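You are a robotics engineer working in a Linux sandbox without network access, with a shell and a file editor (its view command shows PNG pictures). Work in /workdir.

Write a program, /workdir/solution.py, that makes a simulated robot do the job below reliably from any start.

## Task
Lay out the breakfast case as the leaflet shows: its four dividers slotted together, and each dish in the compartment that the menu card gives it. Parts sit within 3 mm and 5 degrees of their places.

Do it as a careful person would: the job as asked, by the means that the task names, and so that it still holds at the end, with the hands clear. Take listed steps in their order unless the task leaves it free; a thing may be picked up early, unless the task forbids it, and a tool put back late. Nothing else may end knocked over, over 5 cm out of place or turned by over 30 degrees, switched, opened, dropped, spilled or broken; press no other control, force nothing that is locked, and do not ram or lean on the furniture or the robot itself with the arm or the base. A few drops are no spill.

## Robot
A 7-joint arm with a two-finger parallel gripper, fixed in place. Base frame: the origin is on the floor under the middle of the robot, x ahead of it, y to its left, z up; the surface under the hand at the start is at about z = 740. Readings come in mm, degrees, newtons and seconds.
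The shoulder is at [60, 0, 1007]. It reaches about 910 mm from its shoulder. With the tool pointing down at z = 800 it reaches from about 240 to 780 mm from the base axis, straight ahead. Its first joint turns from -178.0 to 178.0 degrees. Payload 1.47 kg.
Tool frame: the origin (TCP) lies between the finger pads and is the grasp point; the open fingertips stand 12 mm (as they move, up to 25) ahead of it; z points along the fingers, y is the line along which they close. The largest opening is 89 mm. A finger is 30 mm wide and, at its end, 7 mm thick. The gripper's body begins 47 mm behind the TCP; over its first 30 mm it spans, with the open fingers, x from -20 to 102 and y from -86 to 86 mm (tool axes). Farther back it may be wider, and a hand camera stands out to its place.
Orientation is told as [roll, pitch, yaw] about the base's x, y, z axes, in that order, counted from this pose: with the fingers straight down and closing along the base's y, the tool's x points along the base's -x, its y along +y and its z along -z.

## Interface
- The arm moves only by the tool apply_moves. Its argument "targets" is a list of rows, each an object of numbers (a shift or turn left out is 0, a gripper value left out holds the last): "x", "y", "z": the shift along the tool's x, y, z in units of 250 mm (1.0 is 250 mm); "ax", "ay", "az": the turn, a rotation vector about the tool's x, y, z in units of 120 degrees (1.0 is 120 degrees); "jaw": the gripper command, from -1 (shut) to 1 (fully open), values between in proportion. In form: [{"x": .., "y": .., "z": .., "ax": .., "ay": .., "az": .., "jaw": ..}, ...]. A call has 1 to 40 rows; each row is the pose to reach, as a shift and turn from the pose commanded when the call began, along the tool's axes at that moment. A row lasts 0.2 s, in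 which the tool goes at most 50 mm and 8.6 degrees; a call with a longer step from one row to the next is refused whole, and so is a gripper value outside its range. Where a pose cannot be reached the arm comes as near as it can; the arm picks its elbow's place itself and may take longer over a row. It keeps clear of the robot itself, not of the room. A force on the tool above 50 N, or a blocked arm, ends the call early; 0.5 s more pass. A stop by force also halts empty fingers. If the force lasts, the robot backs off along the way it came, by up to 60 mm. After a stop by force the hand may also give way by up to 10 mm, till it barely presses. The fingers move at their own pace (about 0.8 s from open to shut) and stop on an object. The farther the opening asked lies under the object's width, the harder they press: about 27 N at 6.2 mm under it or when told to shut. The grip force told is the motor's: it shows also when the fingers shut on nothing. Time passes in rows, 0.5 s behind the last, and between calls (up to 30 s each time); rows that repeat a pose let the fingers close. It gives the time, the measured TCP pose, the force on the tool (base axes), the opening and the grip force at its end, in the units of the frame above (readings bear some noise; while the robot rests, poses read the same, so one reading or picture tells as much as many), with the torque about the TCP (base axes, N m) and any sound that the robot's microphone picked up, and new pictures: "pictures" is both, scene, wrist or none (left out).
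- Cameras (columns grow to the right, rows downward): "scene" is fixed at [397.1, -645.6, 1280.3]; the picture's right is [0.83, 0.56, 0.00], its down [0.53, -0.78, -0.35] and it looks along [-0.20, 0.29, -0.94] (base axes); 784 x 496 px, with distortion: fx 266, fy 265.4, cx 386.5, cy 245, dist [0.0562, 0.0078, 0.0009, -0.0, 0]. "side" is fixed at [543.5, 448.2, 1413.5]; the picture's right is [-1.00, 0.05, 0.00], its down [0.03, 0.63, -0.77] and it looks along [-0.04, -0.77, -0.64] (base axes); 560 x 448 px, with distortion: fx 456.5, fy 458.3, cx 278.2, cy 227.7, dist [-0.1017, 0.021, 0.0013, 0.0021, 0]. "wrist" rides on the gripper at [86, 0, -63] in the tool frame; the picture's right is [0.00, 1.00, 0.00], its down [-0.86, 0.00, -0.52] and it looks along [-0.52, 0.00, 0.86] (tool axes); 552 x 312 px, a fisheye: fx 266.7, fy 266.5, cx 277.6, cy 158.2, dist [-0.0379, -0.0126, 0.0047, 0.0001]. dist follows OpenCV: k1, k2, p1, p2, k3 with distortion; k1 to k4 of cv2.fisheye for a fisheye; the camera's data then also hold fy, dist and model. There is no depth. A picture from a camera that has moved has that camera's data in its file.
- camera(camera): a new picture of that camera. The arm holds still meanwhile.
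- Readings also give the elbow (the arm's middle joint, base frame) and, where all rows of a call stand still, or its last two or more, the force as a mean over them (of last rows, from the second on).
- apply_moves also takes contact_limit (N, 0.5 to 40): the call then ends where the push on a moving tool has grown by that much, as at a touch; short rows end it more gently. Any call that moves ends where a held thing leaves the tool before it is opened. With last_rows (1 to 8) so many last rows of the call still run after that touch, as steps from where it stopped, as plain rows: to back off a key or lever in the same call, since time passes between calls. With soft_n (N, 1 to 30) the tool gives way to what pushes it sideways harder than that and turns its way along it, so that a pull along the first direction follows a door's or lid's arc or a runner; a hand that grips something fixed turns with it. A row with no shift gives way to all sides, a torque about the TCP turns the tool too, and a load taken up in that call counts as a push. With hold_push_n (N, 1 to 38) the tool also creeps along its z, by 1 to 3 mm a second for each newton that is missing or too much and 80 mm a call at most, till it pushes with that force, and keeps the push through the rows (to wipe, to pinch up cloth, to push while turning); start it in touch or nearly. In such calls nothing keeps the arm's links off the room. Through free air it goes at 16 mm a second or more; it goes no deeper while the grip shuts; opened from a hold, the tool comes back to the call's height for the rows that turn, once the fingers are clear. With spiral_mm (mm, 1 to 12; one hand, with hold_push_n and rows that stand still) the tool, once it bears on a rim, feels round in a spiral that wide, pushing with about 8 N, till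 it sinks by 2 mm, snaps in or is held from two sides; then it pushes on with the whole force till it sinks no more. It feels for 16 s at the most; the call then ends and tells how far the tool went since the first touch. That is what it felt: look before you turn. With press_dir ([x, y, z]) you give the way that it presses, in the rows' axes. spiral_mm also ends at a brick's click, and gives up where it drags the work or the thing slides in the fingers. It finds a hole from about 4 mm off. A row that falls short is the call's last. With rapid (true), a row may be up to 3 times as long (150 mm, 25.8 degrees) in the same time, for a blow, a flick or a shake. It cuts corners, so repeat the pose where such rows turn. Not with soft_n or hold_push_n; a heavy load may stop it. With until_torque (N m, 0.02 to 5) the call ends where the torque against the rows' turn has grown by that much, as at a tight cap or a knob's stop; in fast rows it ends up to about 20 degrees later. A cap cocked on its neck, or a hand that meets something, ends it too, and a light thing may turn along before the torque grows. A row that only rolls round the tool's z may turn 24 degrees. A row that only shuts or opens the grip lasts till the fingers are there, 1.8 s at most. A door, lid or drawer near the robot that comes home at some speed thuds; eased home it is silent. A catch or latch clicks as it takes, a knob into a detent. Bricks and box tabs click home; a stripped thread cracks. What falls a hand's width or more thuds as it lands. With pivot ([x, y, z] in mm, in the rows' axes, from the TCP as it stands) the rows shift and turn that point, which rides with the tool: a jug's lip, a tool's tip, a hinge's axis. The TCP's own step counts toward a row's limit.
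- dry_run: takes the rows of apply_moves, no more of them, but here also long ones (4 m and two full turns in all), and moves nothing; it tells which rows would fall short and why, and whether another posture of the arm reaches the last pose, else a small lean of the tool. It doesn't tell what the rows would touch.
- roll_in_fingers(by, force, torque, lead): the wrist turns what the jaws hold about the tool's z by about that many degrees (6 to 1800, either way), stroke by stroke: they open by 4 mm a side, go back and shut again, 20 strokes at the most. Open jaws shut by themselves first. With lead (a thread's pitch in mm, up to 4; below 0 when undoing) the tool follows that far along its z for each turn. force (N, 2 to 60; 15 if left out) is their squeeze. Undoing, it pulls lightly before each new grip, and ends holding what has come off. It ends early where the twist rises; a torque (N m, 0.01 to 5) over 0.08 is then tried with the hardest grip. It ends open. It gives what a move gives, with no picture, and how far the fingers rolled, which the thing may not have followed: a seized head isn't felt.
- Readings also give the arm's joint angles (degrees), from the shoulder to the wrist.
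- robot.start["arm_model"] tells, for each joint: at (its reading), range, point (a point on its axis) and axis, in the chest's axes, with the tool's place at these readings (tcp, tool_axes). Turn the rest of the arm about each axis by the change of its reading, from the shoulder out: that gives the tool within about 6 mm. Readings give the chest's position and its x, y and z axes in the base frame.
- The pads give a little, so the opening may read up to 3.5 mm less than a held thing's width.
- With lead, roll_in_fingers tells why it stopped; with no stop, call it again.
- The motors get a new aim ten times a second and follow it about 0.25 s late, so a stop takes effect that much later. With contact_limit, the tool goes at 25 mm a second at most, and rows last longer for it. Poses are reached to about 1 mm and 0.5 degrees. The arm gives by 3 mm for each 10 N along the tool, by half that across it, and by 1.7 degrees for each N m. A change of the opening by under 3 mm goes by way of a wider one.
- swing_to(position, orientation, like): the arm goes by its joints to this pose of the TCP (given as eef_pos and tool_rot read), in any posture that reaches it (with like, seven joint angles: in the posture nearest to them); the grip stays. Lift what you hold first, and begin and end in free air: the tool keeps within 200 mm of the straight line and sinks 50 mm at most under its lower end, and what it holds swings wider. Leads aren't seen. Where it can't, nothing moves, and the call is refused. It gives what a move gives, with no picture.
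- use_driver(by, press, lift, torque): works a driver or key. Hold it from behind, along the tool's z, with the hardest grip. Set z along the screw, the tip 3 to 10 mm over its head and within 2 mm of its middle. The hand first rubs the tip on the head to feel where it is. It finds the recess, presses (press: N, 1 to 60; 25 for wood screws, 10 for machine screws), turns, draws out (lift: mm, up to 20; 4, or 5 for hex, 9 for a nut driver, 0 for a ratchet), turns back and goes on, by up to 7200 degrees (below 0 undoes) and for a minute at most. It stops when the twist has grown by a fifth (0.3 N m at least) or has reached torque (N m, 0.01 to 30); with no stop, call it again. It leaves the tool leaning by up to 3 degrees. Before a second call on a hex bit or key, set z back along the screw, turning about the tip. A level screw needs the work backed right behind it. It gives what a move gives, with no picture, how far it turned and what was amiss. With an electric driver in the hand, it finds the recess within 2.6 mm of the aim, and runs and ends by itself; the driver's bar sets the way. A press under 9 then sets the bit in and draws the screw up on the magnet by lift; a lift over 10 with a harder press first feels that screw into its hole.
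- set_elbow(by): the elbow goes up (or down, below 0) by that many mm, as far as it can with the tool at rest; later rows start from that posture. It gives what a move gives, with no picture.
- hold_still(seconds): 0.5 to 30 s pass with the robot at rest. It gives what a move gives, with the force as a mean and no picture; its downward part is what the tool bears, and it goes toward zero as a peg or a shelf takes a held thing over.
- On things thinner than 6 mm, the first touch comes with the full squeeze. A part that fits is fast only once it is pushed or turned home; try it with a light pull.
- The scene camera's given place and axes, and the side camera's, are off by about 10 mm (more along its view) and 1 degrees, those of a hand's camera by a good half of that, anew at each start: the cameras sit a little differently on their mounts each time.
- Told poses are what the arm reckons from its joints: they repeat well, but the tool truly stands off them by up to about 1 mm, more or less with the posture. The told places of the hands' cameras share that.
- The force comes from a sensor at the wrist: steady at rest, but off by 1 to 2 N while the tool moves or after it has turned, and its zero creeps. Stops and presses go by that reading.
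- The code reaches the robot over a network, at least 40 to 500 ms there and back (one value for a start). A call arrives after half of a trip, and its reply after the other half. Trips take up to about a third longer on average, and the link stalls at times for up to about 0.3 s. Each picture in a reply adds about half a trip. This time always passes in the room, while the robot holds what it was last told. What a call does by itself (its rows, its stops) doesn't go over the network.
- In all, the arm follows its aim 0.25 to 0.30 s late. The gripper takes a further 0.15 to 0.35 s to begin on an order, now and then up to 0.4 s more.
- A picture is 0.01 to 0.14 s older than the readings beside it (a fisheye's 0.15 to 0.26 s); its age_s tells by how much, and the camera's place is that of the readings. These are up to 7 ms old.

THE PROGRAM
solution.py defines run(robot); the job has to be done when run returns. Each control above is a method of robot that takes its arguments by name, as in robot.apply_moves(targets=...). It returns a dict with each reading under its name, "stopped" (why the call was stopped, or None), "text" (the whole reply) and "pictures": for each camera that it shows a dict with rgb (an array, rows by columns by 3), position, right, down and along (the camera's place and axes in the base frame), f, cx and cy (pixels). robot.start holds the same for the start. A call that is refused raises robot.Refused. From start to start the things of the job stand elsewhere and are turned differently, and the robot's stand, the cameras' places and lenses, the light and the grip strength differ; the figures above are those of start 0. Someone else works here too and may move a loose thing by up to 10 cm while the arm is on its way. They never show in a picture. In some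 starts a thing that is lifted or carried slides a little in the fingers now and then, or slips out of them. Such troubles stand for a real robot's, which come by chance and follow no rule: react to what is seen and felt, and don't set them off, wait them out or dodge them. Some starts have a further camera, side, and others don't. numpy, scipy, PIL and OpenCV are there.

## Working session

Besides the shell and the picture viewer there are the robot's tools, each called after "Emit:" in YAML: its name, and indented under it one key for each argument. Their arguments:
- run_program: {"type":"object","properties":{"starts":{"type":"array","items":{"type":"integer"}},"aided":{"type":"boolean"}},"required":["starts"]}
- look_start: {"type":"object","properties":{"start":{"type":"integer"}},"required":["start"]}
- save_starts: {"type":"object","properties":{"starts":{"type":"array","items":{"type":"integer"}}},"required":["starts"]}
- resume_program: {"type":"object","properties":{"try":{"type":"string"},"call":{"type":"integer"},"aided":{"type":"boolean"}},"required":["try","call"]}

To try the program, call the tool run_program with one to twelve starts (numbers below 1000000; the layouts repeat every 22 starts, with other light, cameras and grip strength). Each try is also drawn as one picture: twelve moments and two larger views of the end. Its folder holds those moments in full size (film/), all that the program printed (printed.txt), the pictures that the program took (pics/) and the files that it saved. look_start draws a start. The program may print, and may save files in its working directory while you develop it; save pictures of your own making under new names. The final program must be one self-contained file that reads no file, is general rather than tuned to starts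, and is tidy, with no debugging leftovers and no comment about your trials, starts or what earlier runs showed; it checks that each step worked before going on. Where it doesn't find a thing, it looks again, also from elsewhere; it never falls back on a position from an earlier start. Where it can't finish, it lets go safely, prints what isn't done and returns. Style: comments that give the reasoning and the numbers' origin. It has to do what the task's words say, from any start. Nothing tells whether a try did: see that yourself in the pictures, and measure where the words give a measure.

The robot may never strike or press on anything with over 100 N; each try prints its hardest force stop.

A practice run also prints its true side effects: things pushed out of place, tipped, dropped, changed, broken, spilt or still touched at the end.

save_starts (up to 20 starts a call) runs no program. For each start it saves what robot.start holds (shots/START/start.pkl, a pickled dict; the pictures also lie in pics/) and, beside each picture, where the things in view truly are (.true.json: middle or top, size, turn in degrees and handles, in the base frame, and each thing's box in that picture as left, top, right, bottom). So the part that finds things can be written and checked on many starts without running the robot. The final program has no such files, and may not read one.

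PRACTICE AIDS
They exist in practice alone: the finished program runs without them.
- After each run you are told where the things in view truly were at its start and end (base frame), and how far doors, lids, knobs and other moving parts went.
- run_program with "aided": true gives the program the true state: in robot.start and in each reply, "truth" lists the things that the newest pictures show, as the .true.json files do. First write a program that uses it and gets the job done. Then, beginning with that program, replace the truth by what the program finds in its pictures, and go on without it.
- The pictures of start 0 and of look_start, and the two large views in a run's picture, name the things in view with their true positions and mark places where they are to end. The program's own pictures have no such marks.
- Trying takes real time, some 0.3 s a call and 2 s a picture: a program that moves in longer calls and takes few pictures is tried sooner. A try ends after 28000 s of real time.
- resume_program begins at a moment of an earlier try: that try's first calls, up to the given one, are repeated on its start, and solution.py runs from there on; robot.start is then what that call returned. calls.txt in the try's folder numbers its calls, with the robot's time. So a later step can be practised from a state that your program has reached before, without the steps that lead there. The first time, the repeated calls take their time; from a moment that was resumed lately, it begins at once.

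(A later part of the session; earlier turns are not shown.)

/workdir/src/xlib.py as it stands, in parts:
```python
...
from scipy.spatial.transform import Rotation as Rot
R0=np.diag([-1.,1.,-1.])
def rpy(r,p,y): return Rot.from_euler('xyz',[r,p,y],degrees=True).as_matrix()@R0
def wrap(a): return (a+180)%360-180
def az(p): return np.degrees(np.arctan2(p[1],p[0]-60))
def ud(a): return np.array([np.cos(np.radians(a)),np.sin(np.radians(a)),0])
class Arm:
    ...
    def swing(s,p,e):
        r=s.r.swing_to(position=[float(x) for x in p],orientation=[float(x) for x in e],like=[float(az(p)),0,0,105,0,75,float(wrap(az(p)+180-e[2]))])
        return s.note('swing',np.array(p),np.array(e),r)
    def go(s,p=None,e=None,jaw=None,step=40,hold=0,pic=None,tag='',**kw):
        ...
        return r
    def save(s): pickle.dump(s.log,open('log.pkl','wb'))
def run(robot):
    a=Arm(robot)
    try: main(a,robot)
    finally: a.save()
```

View /workdir/v/a.png

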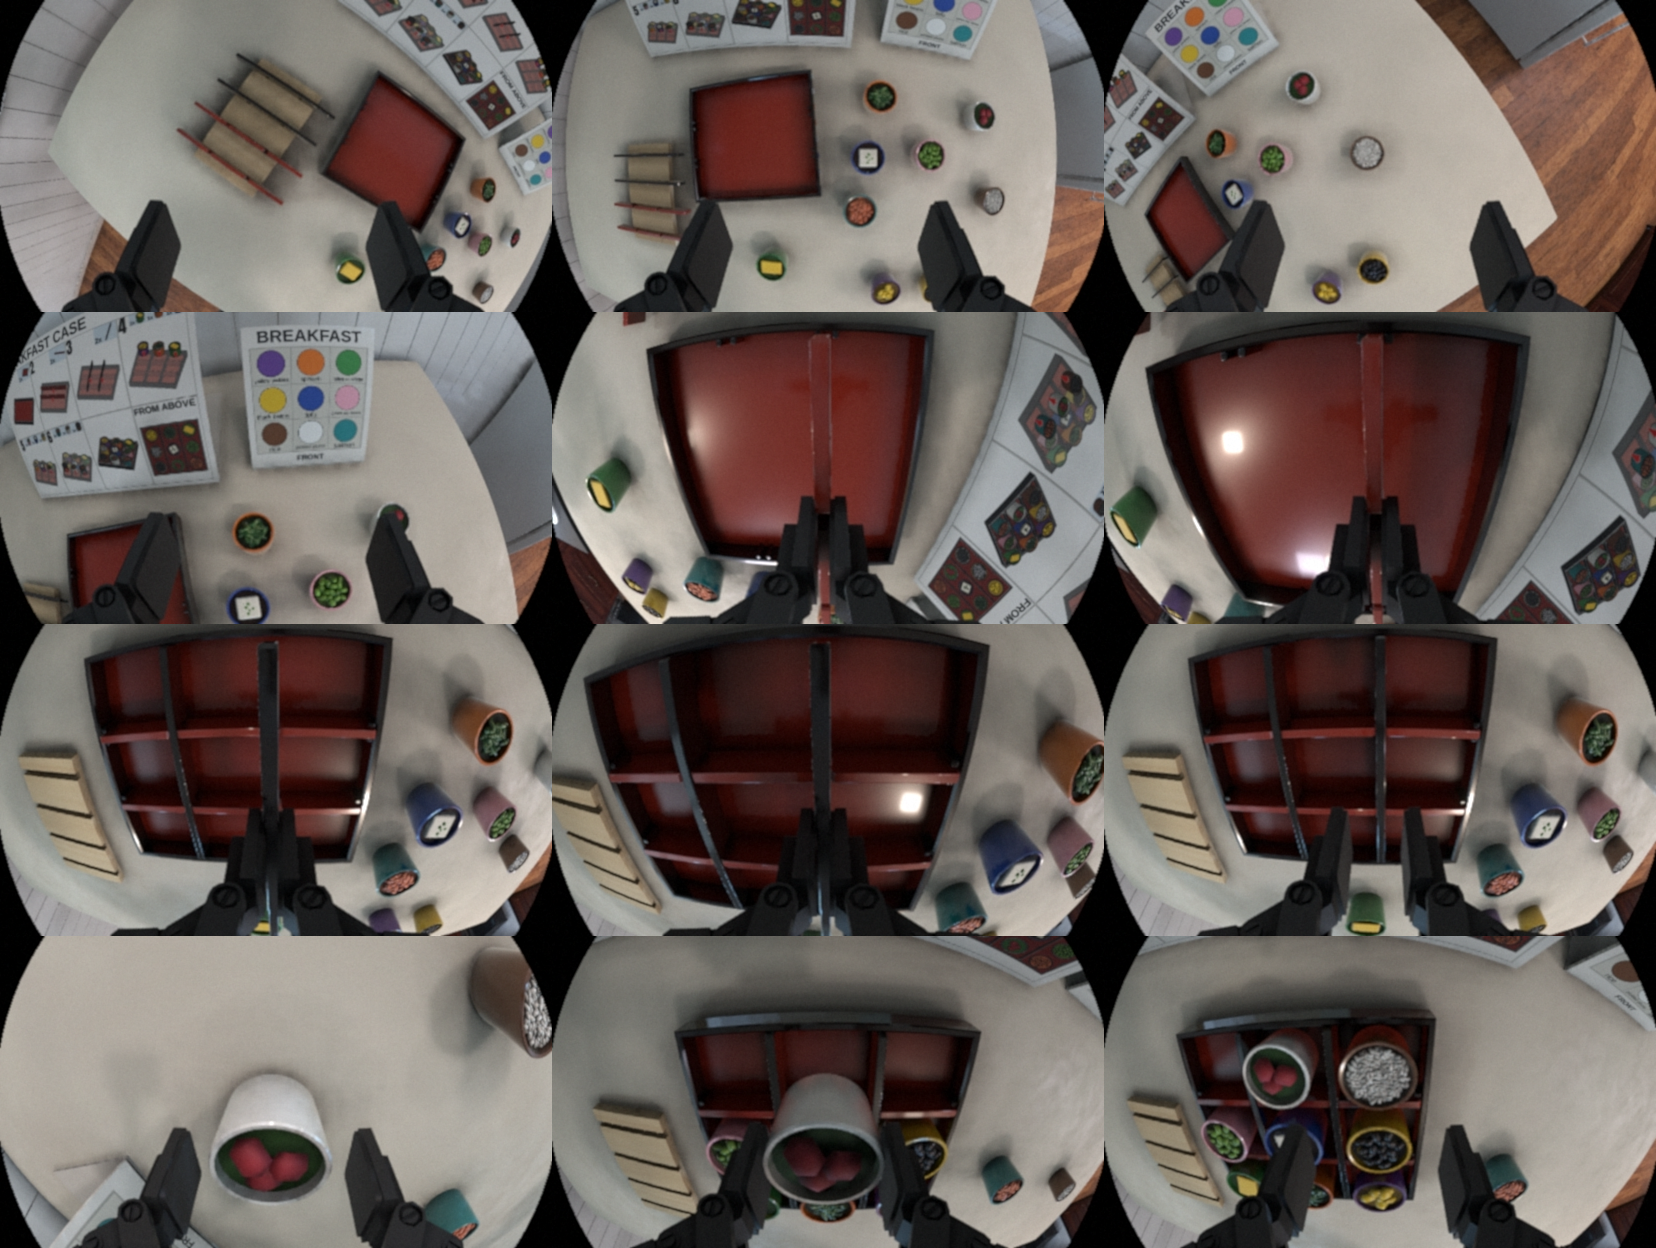

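```bash
cd /workdir; python3 - <<'E'
s=open('src/xlib.py').read()
s=s.replace("R0=np.diag","import builtins,traceback\n_f=open('out.txt','w')\ndef print(*a): builtins.print(*a,file=_f,flush=True)\nR0=np.diag",1)
s=s.replace("    finally: a.save()","    except Exception: print(traceback.format_exc()); builtins.print('EXC')\n    finally: a.save()")
s=s.replace("    def save(s)","""    def snap(s,tag):
        r=dict(s.last); r.update({k:v for k,v in s.r.camera(camera='wrist').items() if k in('pictures','truth')}); s.last=r; s.log.append((tag,s.p,s.e,r))
    def save(s)""")
open('src/xlib.py','w').write(s)
E
cat > src/x5.py <<'E'
def main(a,robot):
    def J(w): return w/44.5-1
    def near(name,p): 
        c=[t for t in a.last['truth'] if name in t['name']]
        return min(c,key=lambda t:np.linalg.norm(np.array(t['centre'])-p)) if c else None
    def xy(t): return np.array(t['centre'])*[1,1,0]
    def Z(z): return np.array([0,0,z])
    def rad(p): return np.hypot(p[0]-60,p[1])
    def rel(name,tag):
        t=near(name,a.p)
        if t: print('   REL',tag,name,(rpy(*a.last['tool_rot']).T@(np.array(t['centre'])-a.last['eef_pos'])).round(1),t['centre'],t['yaw'],t['tilt'],t['foot_top_z'],a.last['gripper_width'],a.last['finger_force'],[l for l in a.last['text'].split('\n') if 'sound' in l or 'left' in l])
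    def yawfor(y,p): return min([y,y+180],key=lambda y:abs(wrap(az(p)+180-y)))
    p=a.p; s=np.sign(robot.start['joint angles'][6])
    a.swing(p,[0,0,az(p)+180-s*120])
    T={}
    for A in (45,10,-25,-60):
        a.swing(ud(A)*480+[60,0,1100],[0,28,wrap(A+180)]); a.snap('survey')
        for t in a.last['truth']: T[t['name']+(str(np.round(np.array(t['centre'])/5)) if t['name'].endswith('divider') else '')]=t
    T=list(T.values())
    for A in (-50,-15,20):
        a.swing(ud(A)*520+[60,0,1050],[0,55,wrap(A+180)]); a.snap('boards')
    case=[t for t in T if 'case' in t['name']][0]; c=xy(case)
    dv=sorted([t for t in T if t['name'].endswith('divider')],key=lambda t:(t['name'],rad(t['centre'])))
    ys=sorted([case['yaw']+90*k for k in range(4)],key=lambda y:-wrap(az(c)+180-y))
    for k,y in enumerate([y for y in ys if abs(wrap(az(c)+180-y))<150]):
        if k==0: a.swing(c+[0,0,930]+ud(y+180)*30,[0,0,wrap(y)]); a.snap('case')
        else: a.go(c+[0,0,930]+ud(y+180)*30,[0,0,y],pic='wrist',hold=1,tag='case')
        a.go(c+[0,0,860]+ud(y+180)*30,[0,0,y],pic='wrist',hold=1,tag='case')
    for i,t in enumerate(dv):
        n=t['name']; g=xy(t); y=yawfor(t['yaw'],g); off=24 if i<2 else 12
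        if rad(g-ud(y)*30)>708: 
            y+=180
            if rad(g-ud(y)*12)>708 or abs(wrap(az(g)+180-y))>155: continue
        a.go(g+Z(860)-ud(y)*30,[0,0,y],jaw=J(30)); a.swing(a.p,wrap(a.e)); a.snap('rack')
        t=near(n,g+Z(761)); g=xy(t)-ud(y)*off; y=y+(t['yaw']-y+90)%180-90
        a.go(g+Z(810),[0,0,y],jaw=J(24),pic='wrist',tag='racklow')
        a.go(g+Z(784),step=5,contact_limit=5,pic='wrist',tag='pregrip')
        a.go(jaw=-1,hold=2,tag='grip'); rel(n,'grip')
        a.go(g+Z(850),step=15,tag='lift'); rel(n,'lift')
        for k in (0,1):
            cy=case['yaw']+(0 if i<2 else 90); y=yawfor(cy,c)
            q=xy(case)+ud(cy+90)*(33 if i<2 else 36)*(1 if i%2 else -1)-ud(y)*off
            a.go(q+Z(850 if k==0 else 815),[0,0,y],step=25,pic='wrist',hold=1,tag='over'); rel(n,'over')
            case=near('case',c) or case
        if a.last['gripper_width']>2:
            a.go(q+Z(776),step=1.5,contact_limit=4,tag='insert'); rel(n,'ins')
        a.go(jaw=J(24),hold=2)
        a.go(q+Z(860),pic='wrist',tag='after'); rel(n,'after')
    cy=min([case['yaw'],case['yaw']+180],key=lambda y:abs(wrap(az(c)-90-y)))
    for i,n in enumerate('green orange purple pink blue yellow teal white brown'.split()):
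        t=[t for t in T if n in t['name']]
        if not t: continue
        g=xy(t[0]); y=az(g)+90
        q=xy(case)+ud(cy)*72*(1-i%3)+ud(cy+90)*66*(1-i//3)
        if max(rad(g),rad(q))>705: continue
        a.go(g+Z(870),[0,0,y],jaw=J(88)); a.swing(a.p,wrap(a.e)); a.snap('dish')
        g=xy(near(n,g))
        a.go(g+Z(825),[0,0,y],jaw=J(70),pic='wrist',tag='dishlow')
        g=xy(near(n,g)); a.go(g+Z(825))
        a.go(g+Z(792),step=5,contact_limit=5,pic='wrist',tag='dpregrip')
        a.go(jaw=-1,hold=2,tag='dgrip'); rel(n,'grip')
        a.go(g+Z(860),step=15,tag='lift'); rel(n,'lift')
        for k in (0,1):
            y=min([cy+90*j for j in range(4)],key=lambda y:abs(wrap(az(q)+90-y)))
            q=xy(case)+ud(cy)*72*(1-i%3)+ud(cy+90)*66*(1-i//3)
            a.go(q+Z(860 if k==0 else 830),[0,0,y],step=25,pic='wrist' if k==0 else None,hold=1,tag='dover'); rel(n,'over')
            case=near('case',c) or case
        if a.last['gripper_width']>2:
            a.go(q+Z(790),step=3,contact_limit=3,tag='dinsert'); rel(n,'ins')
        a.go(jaw=J(60),hold=2)
        a.go(q+Z(870),pic='wrist',tag='dafter'); rel(n,'after')
E
cat src/xlib.py src/x5.py > solution.py; df -h /workdir | tail -1
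```

```text
/dev/vda        252G  1.8G   80G   3% /
```

Emit:
run_program:
  starts: [44,45,47,54,59,62,63,65,50,52,53,58]
  aided: true

```text
start 44: the program ran to its end; ended at 285 s after 161 calls; force stops 0; side effects: none; picture: runs/009_start44/film.png
truly, at the start (base frame, mm): black lacquer breakfast case middle [590.0, -328.0, 755.0], turned -135.0 degrees; long red divider middle [659.0, -31.0, 761.0], turned -147.0 degrees; short black divider middle [715.0, -118.0, 761.0], turned -147.0 degrees; long red divider middle [687.0, -75.0, 761.0], turned -147.0 degrees; short black divider middle [744.0, -162.0, 761.0], turned -147.0 degrees; brown dish middle [404.0, -551.0, 762.0], turned -64.0 degrees; white dish middle [507.0, -590.0, 762.0], turned -65.0 degrees; teal dish middle [335.0, -289.0, 762.0], turned -97.0 degrees; yellow dish middle [128.0, -558.0, 762.0], turned -108.0 degrees; blue dish middle [412.0, -415.0, 762.0], turned 42.0 degrees; pink dish middle [205.0, -382.0, 762.0], turned -84.0 degrees; purple dish middle [283.0, -444.0, 762.0], turned 142.0 degrees; orange dish middle [454.0, -190.0, 762.0], turned -150.0 degrees; green dish middle [253.0, -662.0, 762.0], turned 166.0 degrees
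truly, at the end (base frame, mm): black lacquer breakfast case middle [590.0, -327.0, 755.0], turned -135.0 degrees; long red divider middle [566.0, -304.0, 761.0], turned -135.0 degrees; short black divider middle [564.0, -352.0, 761.0], turned 135.0 degrees; long red divider middle [613.0, -350.0, 761.0], turned -135.0 degrees; short black divider middle [615.0, -302.0, 761.0], turned -45.0 degrees; brown dish middle [594.0, -229.0, 770.0], turned -52.0 degrees; white dish middle [507.0, -590.0, 762.0], turned -65.0 degrees; teal dish middle [492.0, -331.0, 770.0], turned -96.0 degrees; yellow dish middle [643.0, -279.0, 770.0], turned -71.0 degrees; blue dish middle [590.0, -328.0, 770.0], turned 46.0 degrees; pink dish middle [542.0, -380.0, 770.0], turned -60.0 degrees; purple dish middle [283.0, -444.0, 762.0], turned 142.0 degrees; orange dish middle [641.0, -377.0, 770.0], turned -169.0 degrees; green dish middle [589.0, -428.0, 770.0], turned -165.0 degrees; divider holder middle [701.0, -96.0, 748.0], turned -147.0 degrees; leaflet middle [775.0, -552.0, 873.0], turned -137.0 degrees

start 45: the program ran to its end; ended at 402 s after 187 calls; force stops 0; side effects: none; picture: runs/009_start45/film.png
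truly, at the start (base frame, mm): black lacquer breakfast case middle [527.0, 117.0, 755.0], turned -5.0 degrees; long red divider middle [400.0, 383.0, 761.0], turned -101.0 degrees; short black divider middle [502.0, 363.0, 761.0], turned -101.0 degrees; long red divider middle [451.0, 373.0, 761.0], turned -101.0 degrees; short black divider middle [553.0, 353.0, 761.0], turned -101.0 degrees; brown dish middle [586.0, -246.0, 762.0], turned -160.0 degrees; white dish middle [347.0, -167.0, 762.0], turned -30.0 degrees; teal dish middle [362.0, -19.0, 762.0], turned 84.0 degrees; yellow dish middle [695.0, -262.0, 762.0], turned 110.0 degrees; blue dish middle [482.0, -85.0, 762.0], turned -74.0 degrees; pink dish middle [708.0, -147.0, 762.0], turned -91.0 degrees; purple dish middle [497.0, -243.0, 762.0], turned 154.0 degrees; orange dish middle [707.0, -37.0, 762.0], turned 86.0 degrees; green dish middle [629.0, -128.0, 762.0], turned -160.0 degrees
truly, at the end (base frame, mm): black lacquer breakfast case middle [527.0, 117.0, 755.0], turned -5.0 degrees; long red divider middle [524.0, 84.0, 761.0], turned 175.0 degrees; short black divider middle [563.0, 113.0, 761.0], turned -95.0 degrees; long red divider middle [530.0, 150.0, 761.0], turned 175.0 degrees; short black divider middle [491.0, 120.0, 761.0], turned -95.0 degrees; brown dish middle [449.0, 58.0, 770.0], turned -140.0 degrees; white dish middle [521.0, 52.0, 770.0], turned -5.0 degrees; teal dish middle [593.0, 45.0, 770.0], turned 83.0 degrees; yellow dish middle [455.0, 123.0, 770.0], turned 128.0 degrees; blue dish middle [527.0, 117.0, 770.0], turned -68.0 degrees; pink dish middle [599.0, 110.0, 770.0], turned -83.0 degrees; purple dish middle [461.0, 189.0, 770.0], turned 178.0 degrees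; orange dish middle [533.0, 183.0, 770.0], turned 85.0 degrees; green dish middle [605.0, 177.0, 770.0], turned -152.0 degrees; divider holder middle [476.0, 368.0, 748.0], turned -101.0 degrees; leaflet middle [874.0, 173.0, 873.0], turned -95.0 degrees

start 47: the program ran to its end; ended at 205 s after 111 calls; force stops 0; side effects: none; picture: runs/009_start47/film.png
truly, at the start (base frame, mm): black lacquer breakfast case middle [626.0, 94.0, 755.0], turned -89.0 degrees; long red divider middle [516.0, 401.0, 761.0], turned -111.0 degrees; short black divider middle [613.0, 364.0, 761.0], turned -111.0 degrees; long red divider middle [564.0, 383.0, 761.0], turned -111.0 degrees; short black divider middle [661.0, 345.0, 761.0], turned -111.0 degrees; brown dish middle [596.0, -245.0, 762.0], turned 88.0 degrees; white dish middle [605.0, -372.0, 762.0], turned -89.0 degrees; teal dish middle [509.0, -73.0, 762.0], turned -87.0 degrees; yellow dish middle [668.0, -300.0, 762.0], turned -10.0 degrees; blue dish middle [366.0, 51.0, 762.0], turned 112.0 degrees; pink dish middle [311.0, -85.0, 762.0], turned 82.0 degrees; purple dish middle [387.0, -375.0, 762.0], turned 96.0 degrees; orange dish middle [687.0, -168.0, 762.0], turned 178.0 degrees; green dish middle [601.0, -144.0, 762.0], turned 147.0 degrees
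truly, at the end (base frame, mm): black lacquer breakfast case middle [626.0, 94.0, 755.0], turned -89.0 degrees; long red divider middle [593.0, 94.0, 761.0], turned -89.0 degrees; short black divider middle [627.0, 58.0, 761.0], turned -179.0 degrees; long red divider middle [660.0, 95.0, 761.0], turned -89.0 degrees; short black divider middle [626.0, 130.0, 761.0], turned 1.0 degrees; brown dish middle [596.0, -245.0, 762.0], turned 88.0 degrees; white dish middle [605.0, -372.0, 762.0], turned -89.0 degrees; teal dish middle [509.0, -73.0, 762.0], turned -87.0 degrees; yellow dish middle [668.0, -300.0, 762.0], turned -10.0 degrees; blue dish middle [366.0, 51.0, 762.0], turned 112.0 degrees; pink dish middle [311.0, -85.0, 762.0], turned 82.0 degrees; purple dish middle [691.0, 167.0, 770.0], turned 146.0 degrees; orange dish middle [692.0, 96.0, 770.0], turned -169.0 degrees; green dish middle [694.0, 23.0, 770.0], turned 163.0 degrees
EXC

start 54: the program ran to its end; ended at 295 s after 173 calls; force stops 0; side effects: none; picture: runs/009_start54/film.png
truly, at the start (base frame, mm): black lacquer breakfast case middle [626.0, 83.0, 755.0], turned -82.0 degrees; long red divider middle [447.0, 367.0, 761.0], turned -91.0 degrees; short black divider middle [551.0, 366.0, 761.0], turned -91.0 degrees; long red divider middle [499.0, 367.0, 761.0], turned -91.0 degrees; short black divider middle [603.0, 366.0, 761.0], turned -91.0 degrees; brown dish middle [608.0, -270.0, 762.0], turned -92.0 degrees; white dish middle [688.0, -396.0, 762.0], turned 3.0 degrees; teal dish middle [388.0, -40.0, 762.0], turned 28.0 degrees; yellow dish middle [593.0, -406.0, 762.0], turned -175.0 degrees; blue dish middle [448.0, -138.0, 762.0], turned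 -152.0 degrees; pink dish middle [533.0, -215.0, 762.0], turned -161.0 degrees; purple dish middle [509.0, -298.0, 762.0], turned -164.0 degrees; orange dish middle [607.0, -119.0, 762.0], turned 29.0 degrees; green dish middle [722.0, -130.0, 762.0], turned 47.0 degrees
truly, at the end (base frame, mm): black lacquer breakfast case middle [626.0, 83.0, 755.0], turned -82.0 degrees; long red divider middle [593.0, 79.0, 761.0], turned -82.0 degrees; short black divider middle [631.0, 48.0, 761.0], turned -172.0 degrees; long red divider middle [658.0, 88.0, 761.0], turned -82.0 degrees; short black divider middle [621.0, 119.0, 761.0], turned -172.0 degrees; brown dish middle [551.0, 145.0, 770.0], turned -58.0 degrees; white dish middle [688.0, -396.0, 762.0], turned 3.0 degrees; teal dish middle [364.0, -37.0, 762.0], turned 27.0 degrees; yellow dish middle [621.0, 156.0, 770.0], turned -129.0 degrees; blue dish middle [626.0, 83.0, 770.0], turned -125.0 degrees; pink dish middle [637.0, 12.0, 770.0], turned -129.0 degrees; purple dish middle [686.0, 165.0, 770.0], turned -126.0 degrees; orange dish middle [695.0, 93.0, 770.0], turned 50.0 degrees; green dish middle [706.0, 22.0, 770.0], turned 69.0 degrees; divider holder middle [525.0, 366.0, 748.0], turned -91.0 degrees; leaflet middle [866.0, 162.0, 873.0], turned -87.0 degrees

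start 59: the program ran to its end; ended at 353 s after 187 calls; force stops 0; side effects: none; picture: runs/009_start59/film.png
truly, at the start (base frame, mm): black lacquer breakfast case middle [597.0, 116.0, 755.0], turned -84.0 degrees; long red divider middle [391.0, 361.0, 761.0], turned -71.0 degrees; short black divider middle [489.0, 394.0, 761.0], turned -71.0 degrees; long red divider middle [440.0, 378.0, 761.0], turned -71.0 degrees; short black divider middle [538.0, 411.0, 761.0], turned -71.0 degrees; brown dish middle [694.0, -241.0, 762.0], turned -115.0 degrees; white dish middle [596.0, -229.0, 762.0], turned 91.0 degrees; teal dish middle [423.0, 18.0, 762.0], turned -19.0 degrees; yellow dish middle [632.0, -83.0, 762.0], turned 18.0 degrees; blue dish middle [750.0, -65.0, 762.0], turned 124.0 degrees; pink dish middle [579.0, -330.0, 762.0], turned 77.0 degrees; purple dish middle [489.0, -216.0, 762.0], turned -139.0 degrees; orange dish middle [435.0, -76.0, 762.0], turned -15.0 degrees; green dish middle [430.0, 150.0, 762.0], turned 0.0 degrees; divider holder middle [465.0, 386.0, 748.0], turned -71.0 degrees
truly, at the end (base frame, mm): black lacquer breakfast case middle [597.0, 116.0, 755.0], turned -84.0 degrees; long red divider middle [564.0, 112.0, 761.0], turned -84.0 degrees; short black divider middle [601.0, 80.0, 761.0], turned -173.0 degrees; long red divider middle [630.0, 120.0, 761.0], turned -84.0 degrees; short black divider middle [594.0, 152.0, 761.0], turned -172.0 degrees; brown dish middle [524.0, 181.0, 770.0], turned -89.0 degrees; white dish middle [532.0, 109.0, 770.0], turned 120.0 degrees; teal dish middle [540.0, 38.0, 770.0], turned -20.0 degrees; yellow dish middle [596.0, 189.0, 770.0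], turned 33.0 degrees; blue dish middle [603.0, 116.0, 770.0], turned 137.0 degrees; pink dish middle [609.0, 44.0, 770.0], turned 116.0 degrees; purple dish middle [659.0, 195.0, 770.0], turned -109.0 degrees; orange dish middle [663.0, 134.0, 772.0], turned 7.0 degrees; green dish middle [676.0, 50.0, 770.0], turned -18.0 degrees; divider holder middle [464.0, 386.0, 748.0], turned -71.0 degrees; leaflet middle [910.0, 143.0, 873.0], turned -92.0 degrees

start 62: the program ran to its end; ended at 281 s after 135 calls; force stops 0; side effects: none; picture: runs/009_start62/film.png
truly, at the start (base frame, mm): black lacquer breakfast case middle [596.0, -385.0, 755.0], turned -135.0 degrees; long red divider middle [656.0, -58.0, 761.0], turned -151.0 degrees; short black divider middle [706.0, -150.0, 761.0], turned -151.0 degrees; long red divider middle [681.0, -104.0, 761.0], turned -151.0 degrees; short black divider middle [731.0, -195.0, 761.0], turned -151.0 degrees; brown dish middle [309.0, -279.0, 762.0], turned 156.0 degrees; white dish middle [405.0, -578.0, 762.0], turned 60.0 degrees; teal dish middle [404.0, -332.0, 762.0], turned -91.0 degrees; yellow dish middle [387.0, -709.0, 762.0], turned -136.0 degrees; blue dish middle [490.0, -242.0, 762.0], turned 4.0 degrees; pink dish middle [435.0, -495.0, 762.0], turned 146.0 degrees; purple dish middle [240.0, -543.0, 762.0], turned 166.0 degrees; orange dish middle [581.0, -635.0, 762.0], turned -24.0 degrees; green dish middle [296.0, -653.0, 762.0], turned -120.0 degrees
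truly, at the end (base frame, mm): black lacquer breakfast case middle [596.0, -385.0, 755.0], turned -135.0 degrees; long red divider middle [573.0, -362.0, 761.0], turned -135.0 degrees; short black divider middle [571.0, -411.0, 761.0], turned 135.0 degrees; long red divider middle [619.0, -408.0, 761.0], turned -135.0 degrees; short black divider middle [621.0, -359.0, 761.0], turned -45.0 degrees; brown dish middle [601.0, -287.0, 770.0], turned 159.0 degrees; white dish middle [549.0, -339.0, 770.0], turned 74.0 degrees; teal dish middle [498.0, -389.0, 770.0], turned -93.0 degrees; yellow dish middle [387.0, -709.0, 762.0], turned -136.0 degrees; blue dish middle [599.0, -388.0, 770.0], turned -12.0 degrees; pink dish middle [548.0, -440.0, 770.0], turned 153.0 degrees; purple dish middle [240.0, -543.0, 762.0], turned 166.0 degrees; orange dish middle [581.0, -635.0, 762.0], turned -24.0 degrees; green dish middle [296.0, -653.0, 762.0], turned -120.0 degrees; divider holder middle [694.0, -127.0, 748.0], turned -151.0 degrees; leaflet middle [861.0, -527.0, 873.0], turned -126.0 degrees

start 63: the program ran to its end; ended at 352 s after 185 calls; force stops 0; side effects: none; picture: runs/009_start63/film.png
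truly, at the start (base frame, mm): black lacquer breakfast case middle [541.0, 115.0, 755.0], turned -96.0 degrees; long red divider middle [470.0, 367.0, 761.0], turned -92.0 degrees; short black divider middle [574.0, 364.0, 761.0], turned -92.0 degrees; long red divider middle [522.0, 366.0, 761.0], turned -92.0 degrees; short black divider middle [626.0, 363.0, 761.0], turned -92.0 degrees; brown dish middle [651.0, -196.0, 762.0], turned 27.0 degrees; white dish middle [657.0, -365.0, 762.0], turned -117.0 degrees; teal dish middle [550.0, -94.0, 762.0], turned -43.0 degrees; yellow dish middle [657.0, -73.0, 762.0], turned -19.0 degrees; blue dish middle [709.0, 56.0, 762.0], turned 166.0 degrees; pink dish middle [516.0, -212.0, 762.0], turned 111.0 degrees; purple dish middle [509.0, -345.0, 762.0], turned -101.0 degrees; orange dish middle [378.0, 31.0, 762.0], turned -112.0 degrees; green dish middle [403.0, -137.0, 762.0], turned -132.0 degrees
truly, at the end (base frame, mm): black lacquer breakfast case middle [541.0, 115.0, 755.0], turned -96.0 degrees; long red divider middle [508.0, 118.0, 761.0], turned -96.0 degrees; short black divider middle [537.0, 79.0, 761.0], turned 174.0 degrees; long red divider middle [574.0, 111.0, 761.0], turned -96.0 degrees; short black divider middle [545.0, 150.0, 761.0], turned 174.0 degrees; brown dish middle [482.0, 192.0, 770.0], turned 40.0 degrees; white dish middle [669.0, -369.0, 762.0], turned -118.0 degrees; teal dish middle [468.0, 50.0, 770.0], turned -38.0 degrees; yellow dish middle [552.0, 186.0, 770.0], turned -18.0 degrees; blue dish middle [541.0, 115.0, 770.0], turned 155.0 degrees; pink dish middle [537.0, 43.0, 770.0], turned 129.0 degrees; purple dish middle [605.0, -363.0, 762.0], turned -110.0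 degrees; orange dish middle [611.0, 108.0, 770.0], turned -123.0 degrees; green dish middle [604.0, 35.0, 770.0], turned -116.0 degrees; divider holder middle [547.0, 365.0, 748.0], turned -92.0 degrees; leaflet middle [887.0, 122.0, 873.0], turned -92.0 degrees

start 65: the program ran to its end; ended at 352 s after 187 calls; force stops 0; side effects: none; picture: runs/009_start65/film.png
truly, at the start (base frame, mm): black lacquer breakfast case middle [438.0, 96.0, 755.0], turned 7.0 degrees; long red divider middle [444.0, 485.0, 761.0], turned -123.0 degrees; short black divider middle [530.0, 428.0, 761.0], turned -123.0 degrees; long red divider middle [487.0, 456.0, 761.0], turned -123.0 degrees; short black divider middle [574.0, 399.0, 761.0], turned -123.0 degrees; brown dish middle [459.0, -225.0, 762.0], turned 99.0 degrees; white dish middle [624.0, 75.0, 762.0], turned 63.0 degrees; teal dish middle [631.0, -49.0, 762.0], turned 5.0 degrees; yellow dish middle [721.0, -86.0, 762.0], turned -144.0 degrees; blue dish middle [627.0, 192.0, 762.0], turned -153.0 degrees; pink dish middle [352.0, -102.0, 762.0], turned 124.0 degrees; purple dish middle [582.0, -236.0, 762.0], turned -155.0 degrees; orange dish middle [733.0, 101.0, 762.0], turned 101.0 degrees; green dish middle [459.0, -90.0, 762.0], turned 138.0 degrees
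truly, at the end (base frame, mm): black lacquer breakfast case middle [438.0, 96.0, 755.0], turned 7.0 degrees; long red divider middle [442.0, 63.0, 761.0], turned -173.0 degrees; short black divider middle [474.0, 100.0, 761.0], turned -83.0 degrees; long red divider middle [434.0, 129.0, 761.0], turned -173.0 degrees; short black divider middle [402.0, 91.0, 761.0], turned -83.0 degrees; brown dish middle [375.0, 21.0, 770.0], turned 136.0 degrees; white dish middle [447.0, 31.0, 770.0], turned 62.0 degrees; teal dish middle [518.0, 40.0, 770.0], turned 17.0 degrees; yellow dish middle [367.0, 88.0, 770.0], turned -130.0 degrees; blue dish middle [438.0, 96.0, 770.0], turned -164.0 degrees; pink dish middle [510.0, 104.0, 770.0], turned 150.0 degrees; purple dish middle [359.0, 152.0, 770.0], turned -124.0 degrees; orange dish middle [430.0, 161.0, 770.0], turned 99.0 degrees; green dish middle [501.0, 171.0, 770.0], turned 158.0 degrees

start 50: the program ran to its end; ended at 312 s after 175 calls; force stops 0; side effects: none; picture: runs/009_start50/film.png
truly, at the start (base frame, mm): black lacquer breakfast case middle [441.0, 127.0, 755.0], turned -82.0 degrees; long red divider middle [519.0, 468.0, 761.0], turned -115.0 degrees; short black divider middle [613.0, 423.0, 761.0], turned -115.0 degrees; long red divider middle [566.0, 445.0, 761.0], turned -115.0 degrees; short black divider middle [660.0, 401.0, 761.0], turned -115.0 degrees; brown dish middle [567.0, -151.0, 762.0], turned -141.0 degrees; white dish middle [592.0, -243.0, 762.0], turned 117.0 degrees; teal dish middle [695.0, 152.0, 762.0], turned 113.0 degrees; yellow dish middle [705.0, -151.0, 762.0], turned 27.0 degrees; blue dish middle [698.0, 254.0, 762.0], turned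 -54.0 degrees; pink dish middle [496.0, -302.0, 762.0], turned -40.0 degrees; purple dish middle [345.0, -58.0, 762.0], turned 165.0 degrees; orange dish middle [689.0, 63.0, 762.0], turned 26.0 degrees; green dish middle [634.0, -55.0, 762.0], turned 63.0 degrees
truly, at the end (base frame, mm): black lacquer breakfast case middle [441.0, 127.0, 755.0], turned -82.0 degrees; long red divider middle [408.0, 122.0, 761.0], turned -82.0 degrees; short black divider middle [446.0, 92.0, 761.0], turned 8.0 degrees; long red divider middle [474.0, 132.0, 761.0], turned -82.0 degrees; short black divider middle [660.0, 401.0, 761.0], turned -115.0 degrees; brown dish middle [366.0, 188.0, 770.0], turned -117.0 degrees; white dish middle [376.0, 118.0, 770.0], turned 150.0 degrees; teal dish middle [386.0, 47.0, 770.0], turned 107.0 degrees; yellow dish middle [435.0, 199.0, 770.0], turned 49.0 degrees; blue dish middle [447.0, 128.0, 770.0], turned -68.0 degrees; pink dish middle [458.0, 56.0, 770.0], turned 2.0 degrees; purple dish middle [502.0, 208.0, 770.0], turned -175.0 degrees; orange dish middle [511.0, 136.0, 770.0], turned 28.0 degrees; green dish middle [523.0, 65.0, 770.0], turned 76.0 degrees; divider holder middle [589.0, 434.0, 748.0], turned -115.0 degrees

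start 52: the program ran to its end; ended at 316 s after 161 calls; force stops 0; side effects: none; picture: runs/009_start52/film.png
truly, at the start (base frame, mm): black lacquer breakfast case middle [505.0, 66.0, 755.0], turned 93.0 degrees; long red divider middle [571.0, 324.0, 761.0], turned -85.0 degrees; short black divider middle [674.0, 332.0, 761.0], turned -85.0 degrees; long red divider middle [623.0, 328.0, 761.0], turned -85.0 degrees; short black divider middle [726.0, 337.0, 761.0], turned -85.0 degrees; brown dish middle [590.0, -222.0, 762.0], turned -85.0 degrees; white dish middle [709.0, -215.0, 762.0], turned -121.0 degrees; teal dish middle [414.0, 303.0, 762.0], turned -155.0 degrees; yellow dish middle [527.0, -364.0, 762.0], turned -107.0 degrees; blue dish middle [786.0, -15.0, 762.0], turned 86.0 degrees; pink dish middle [676.0, -322.0, 762.0], turned -156.0 degrees; purple dish middle [490.0, -162.0, 762.0], turned -11.0 degrees; orange dish middle [685.0, 4.0, 762.0], turned 38.0 degrees; green dish middle [610.0, -103.0, 762.0], turned 23.0 degrees
truly, at the end (base frame, mm): black lacquer breakfast case middle [505.0, 66.0, 755.0], turned 93.0 degrees; long red divider middle [549.0, 109.0, 764.0], turned -84.0 degrees; short black divider middle [510.0, 106.0, 778.0], turned 8.0 degrees; long red divider middle [471.0, 64.0, 761.0], turned -87.0 degrees; short black divider middle [726.0, 337.0, 761.0], turned -85.0 degrees; brown dish middle [436.0, 134.0, 770.0], turned -60.0 degrees; white dish middle [440.0, 63.0, 770.0], turned -99.0 degrees; teal dish middle [444.0, -9.0, 770.0], turned 168.0 degrees; yellow dish middle [505.0, 139.0, 770.0], turned -66.0 degrees; blue dish middle [786.0, -15.0, 762.0], turned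 86.0 degrees; pink dish middle [515.0, -5.0, 770.0], turned -125.0 degrees; purple dish middle [578.0, 149.0, 784.0], turned 15.0 degrees; orange dish middle [578.0, 88.0, 781.0], turned 3.0 degrees; green dish middle [577.0, -6.0, 774.0], turned 38.0 degrees; divider holder middle [649.0, 330.0, 748.0], turned -85.0 degrees

start 53: the program ran to its end; ended at 195 s after 99 calls; force stops 0; side effects: none; picture: runs/009_start53/film.png
truly, at the start (base frame, mm): black lacquer breakfast case middle [572.0, -394.0, 755.0], turned -137.0 degrees; long red divider middle [736.0, -133.0, 761.0], turned -167.0 degrees; short black divider middle [759.0, -234.0, 761.0], turned -167.0 degrees; long red divider middle [747.0, -184.0, 761.0], turned -167.0 degrees; short black divider middle [771.0, -285.0, 761.0], turned -167.0 degrees; brown dish middle [147.0, -457.0, 762.0], turned -177.0 degrees; white dish middle [229.0, -326.0, 762.0], turned 53.0 degrees; teal dish middle [444.0, -631.0, 762.0], turned 142.0 degrees; yellow dish middle [339.0, -679.0, 762.0], turned 53.0 degrees; blue dish middle [373.0, -462.0, 762.0], turned -70.0 degrees; pink dish middle [336.0, -536.0, 762.0], turned 136.0 degrees; purple dish middle [191.0, -549.0, 762.0], turned 110.0 degrees; orange dish middle [433.0, -301.0, 762.0], turned 127.0 degrees; green dish middle [231.0, -638.0, 762.0], turned -68.0 degrees
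truly, at the end (base frame, mm): black lacquer breakfast case middle [572.0, -394.0, 755.0], turned -137.0 degrees; long red divider middle [736.0, -133.0, 761.0], turned -167.0 degrees; short black divider middle [759.0, -234.0, 761.0], turned -167.0 degrees; long red divider middle [595.0, -418.0, 761.0], turned 43.0 degrees; short black divider middle [771.0, -285.0, 761.0], turned -167.0 degrees; brown dish middle [580.0, -297.0, 770.0], turned -145.0 degrees; white dish middle [527.0, -346.0, 770.0], turned 69.0 degrees; teal dish middle [444.0, -631.0, 762.0], turned 142.0 degrees; yellow dish middle [339.0, -679.0, 762.0], turned 53.0 degrees; blue dish middle [576.0, -399.0, 770.0], turned -61.0 degrees; pink dish middle [520.0, -443.0, 770.0], turned 151.0 degrees; purple dish middle [191.0, -549.0, 762.0], turned 110.0 degrees; orange dish middle [433.0, -301.0, 762.0], turned 127.0 degrees; green dish middle [567.0, -495.0, 770.0], turned -39.0 degrees; divider holder middle [753.0, -209.0, 748.0], turned -167.0 degrees; leaflet middle [774.0, -531.0, 873.0], turned -135.0 degrees

start 58: the program ran to its end; ended at 313 s after 174 calls; force stops 0; side effects: none; picture: runs/009_start58/film.png
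truly, at the start (base frame, mm): black lacquer breakfast case middle [628.0, 119.0, 755.0], turned -1.0 degrees; long red divider middle [480.0, 382.0, 761.0], turned -67.0 degrees; short black divider middle [576.0, 421.0, 761.0], turned -67.0 degrees; long red divider middle [528.0, 402.0, 761.0], turned -67.0 degrees; short black divider middle [624.0, 441.0, 761.0], turned -67.0 degrees; brown dish middle [636.0, -92.0, 762.0], turned -76.0 degrees; white dish middle [404.0, -280.0, 762.0], turned -173.0 degrees; teal dish middle [718.0, -157.0, 762.0], turned -173.0 degrees; yellow dish middle [296.0, -94.0, 762.0], turned 162.0 degrees; blue dish middle [395.0, -99.0, 762.0], turned -68.0 degrees; pink dish middle [486.0, -64.0, 762.0], turned -30.0 degrees; purple dish middle [548.0, -212.0, 762.0], turned 122.0 degrees; orange dish middle [428.0, 118.0, 762.0], turned 43.0 degrees; green dish middle [680.0, -279.0, 762.0], turned 12.0 degrees; divider holder middle [552.0, 411.0, 748.0], turned -67.0 degrees
truly, at the end (base frame, mm): black lacquer breakfast case middle [628.0, 119.0, 755.0], turned -1.0 degrees; long red divider middle [627.0, 86.0, 761.0], turned 179.0 degrees; short black divider middle [663.0, 119.0, 761.0], turned -91.0 degrees; long red divider middle [628.0, 152.0, 761.0], turned 179.0 degrees; short black divider middle [624.0, 441.0, 761.0], turned -67.0 degrees; brown dish middle [554.0, 54.0, 770.0], turned -67.0 degrees; white dish middle [627.0, 53.0, 770.0], turned -135.0 degrees; teal dish middle [699.0, 52.0, 770.0], turned -160.0 degrees; yellow dish middle [213.0, -72.0, 765.0], turned -164.0 degrees; blue dish middle [628.0, 119.0, 770.0], turned -53.0 degrees; pink dish middle [700.0, 117.0, 770.0], turned -23.0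 degrees; purple dish middle [557.0, 185.0, 770.0], turned 149.0 degrees; orange dish middle [629.0, 185.0, 770.0], turned 24.0 degrees; green dish middle [702.0, 183.0, 770.0], turned 35.0 degrees; leaflet middle [854.0, 186.0, 873.0], turned -90.0 degrees; divider holder middle [552.0, 411.0, 748.0], turned -67.0 degrees
```

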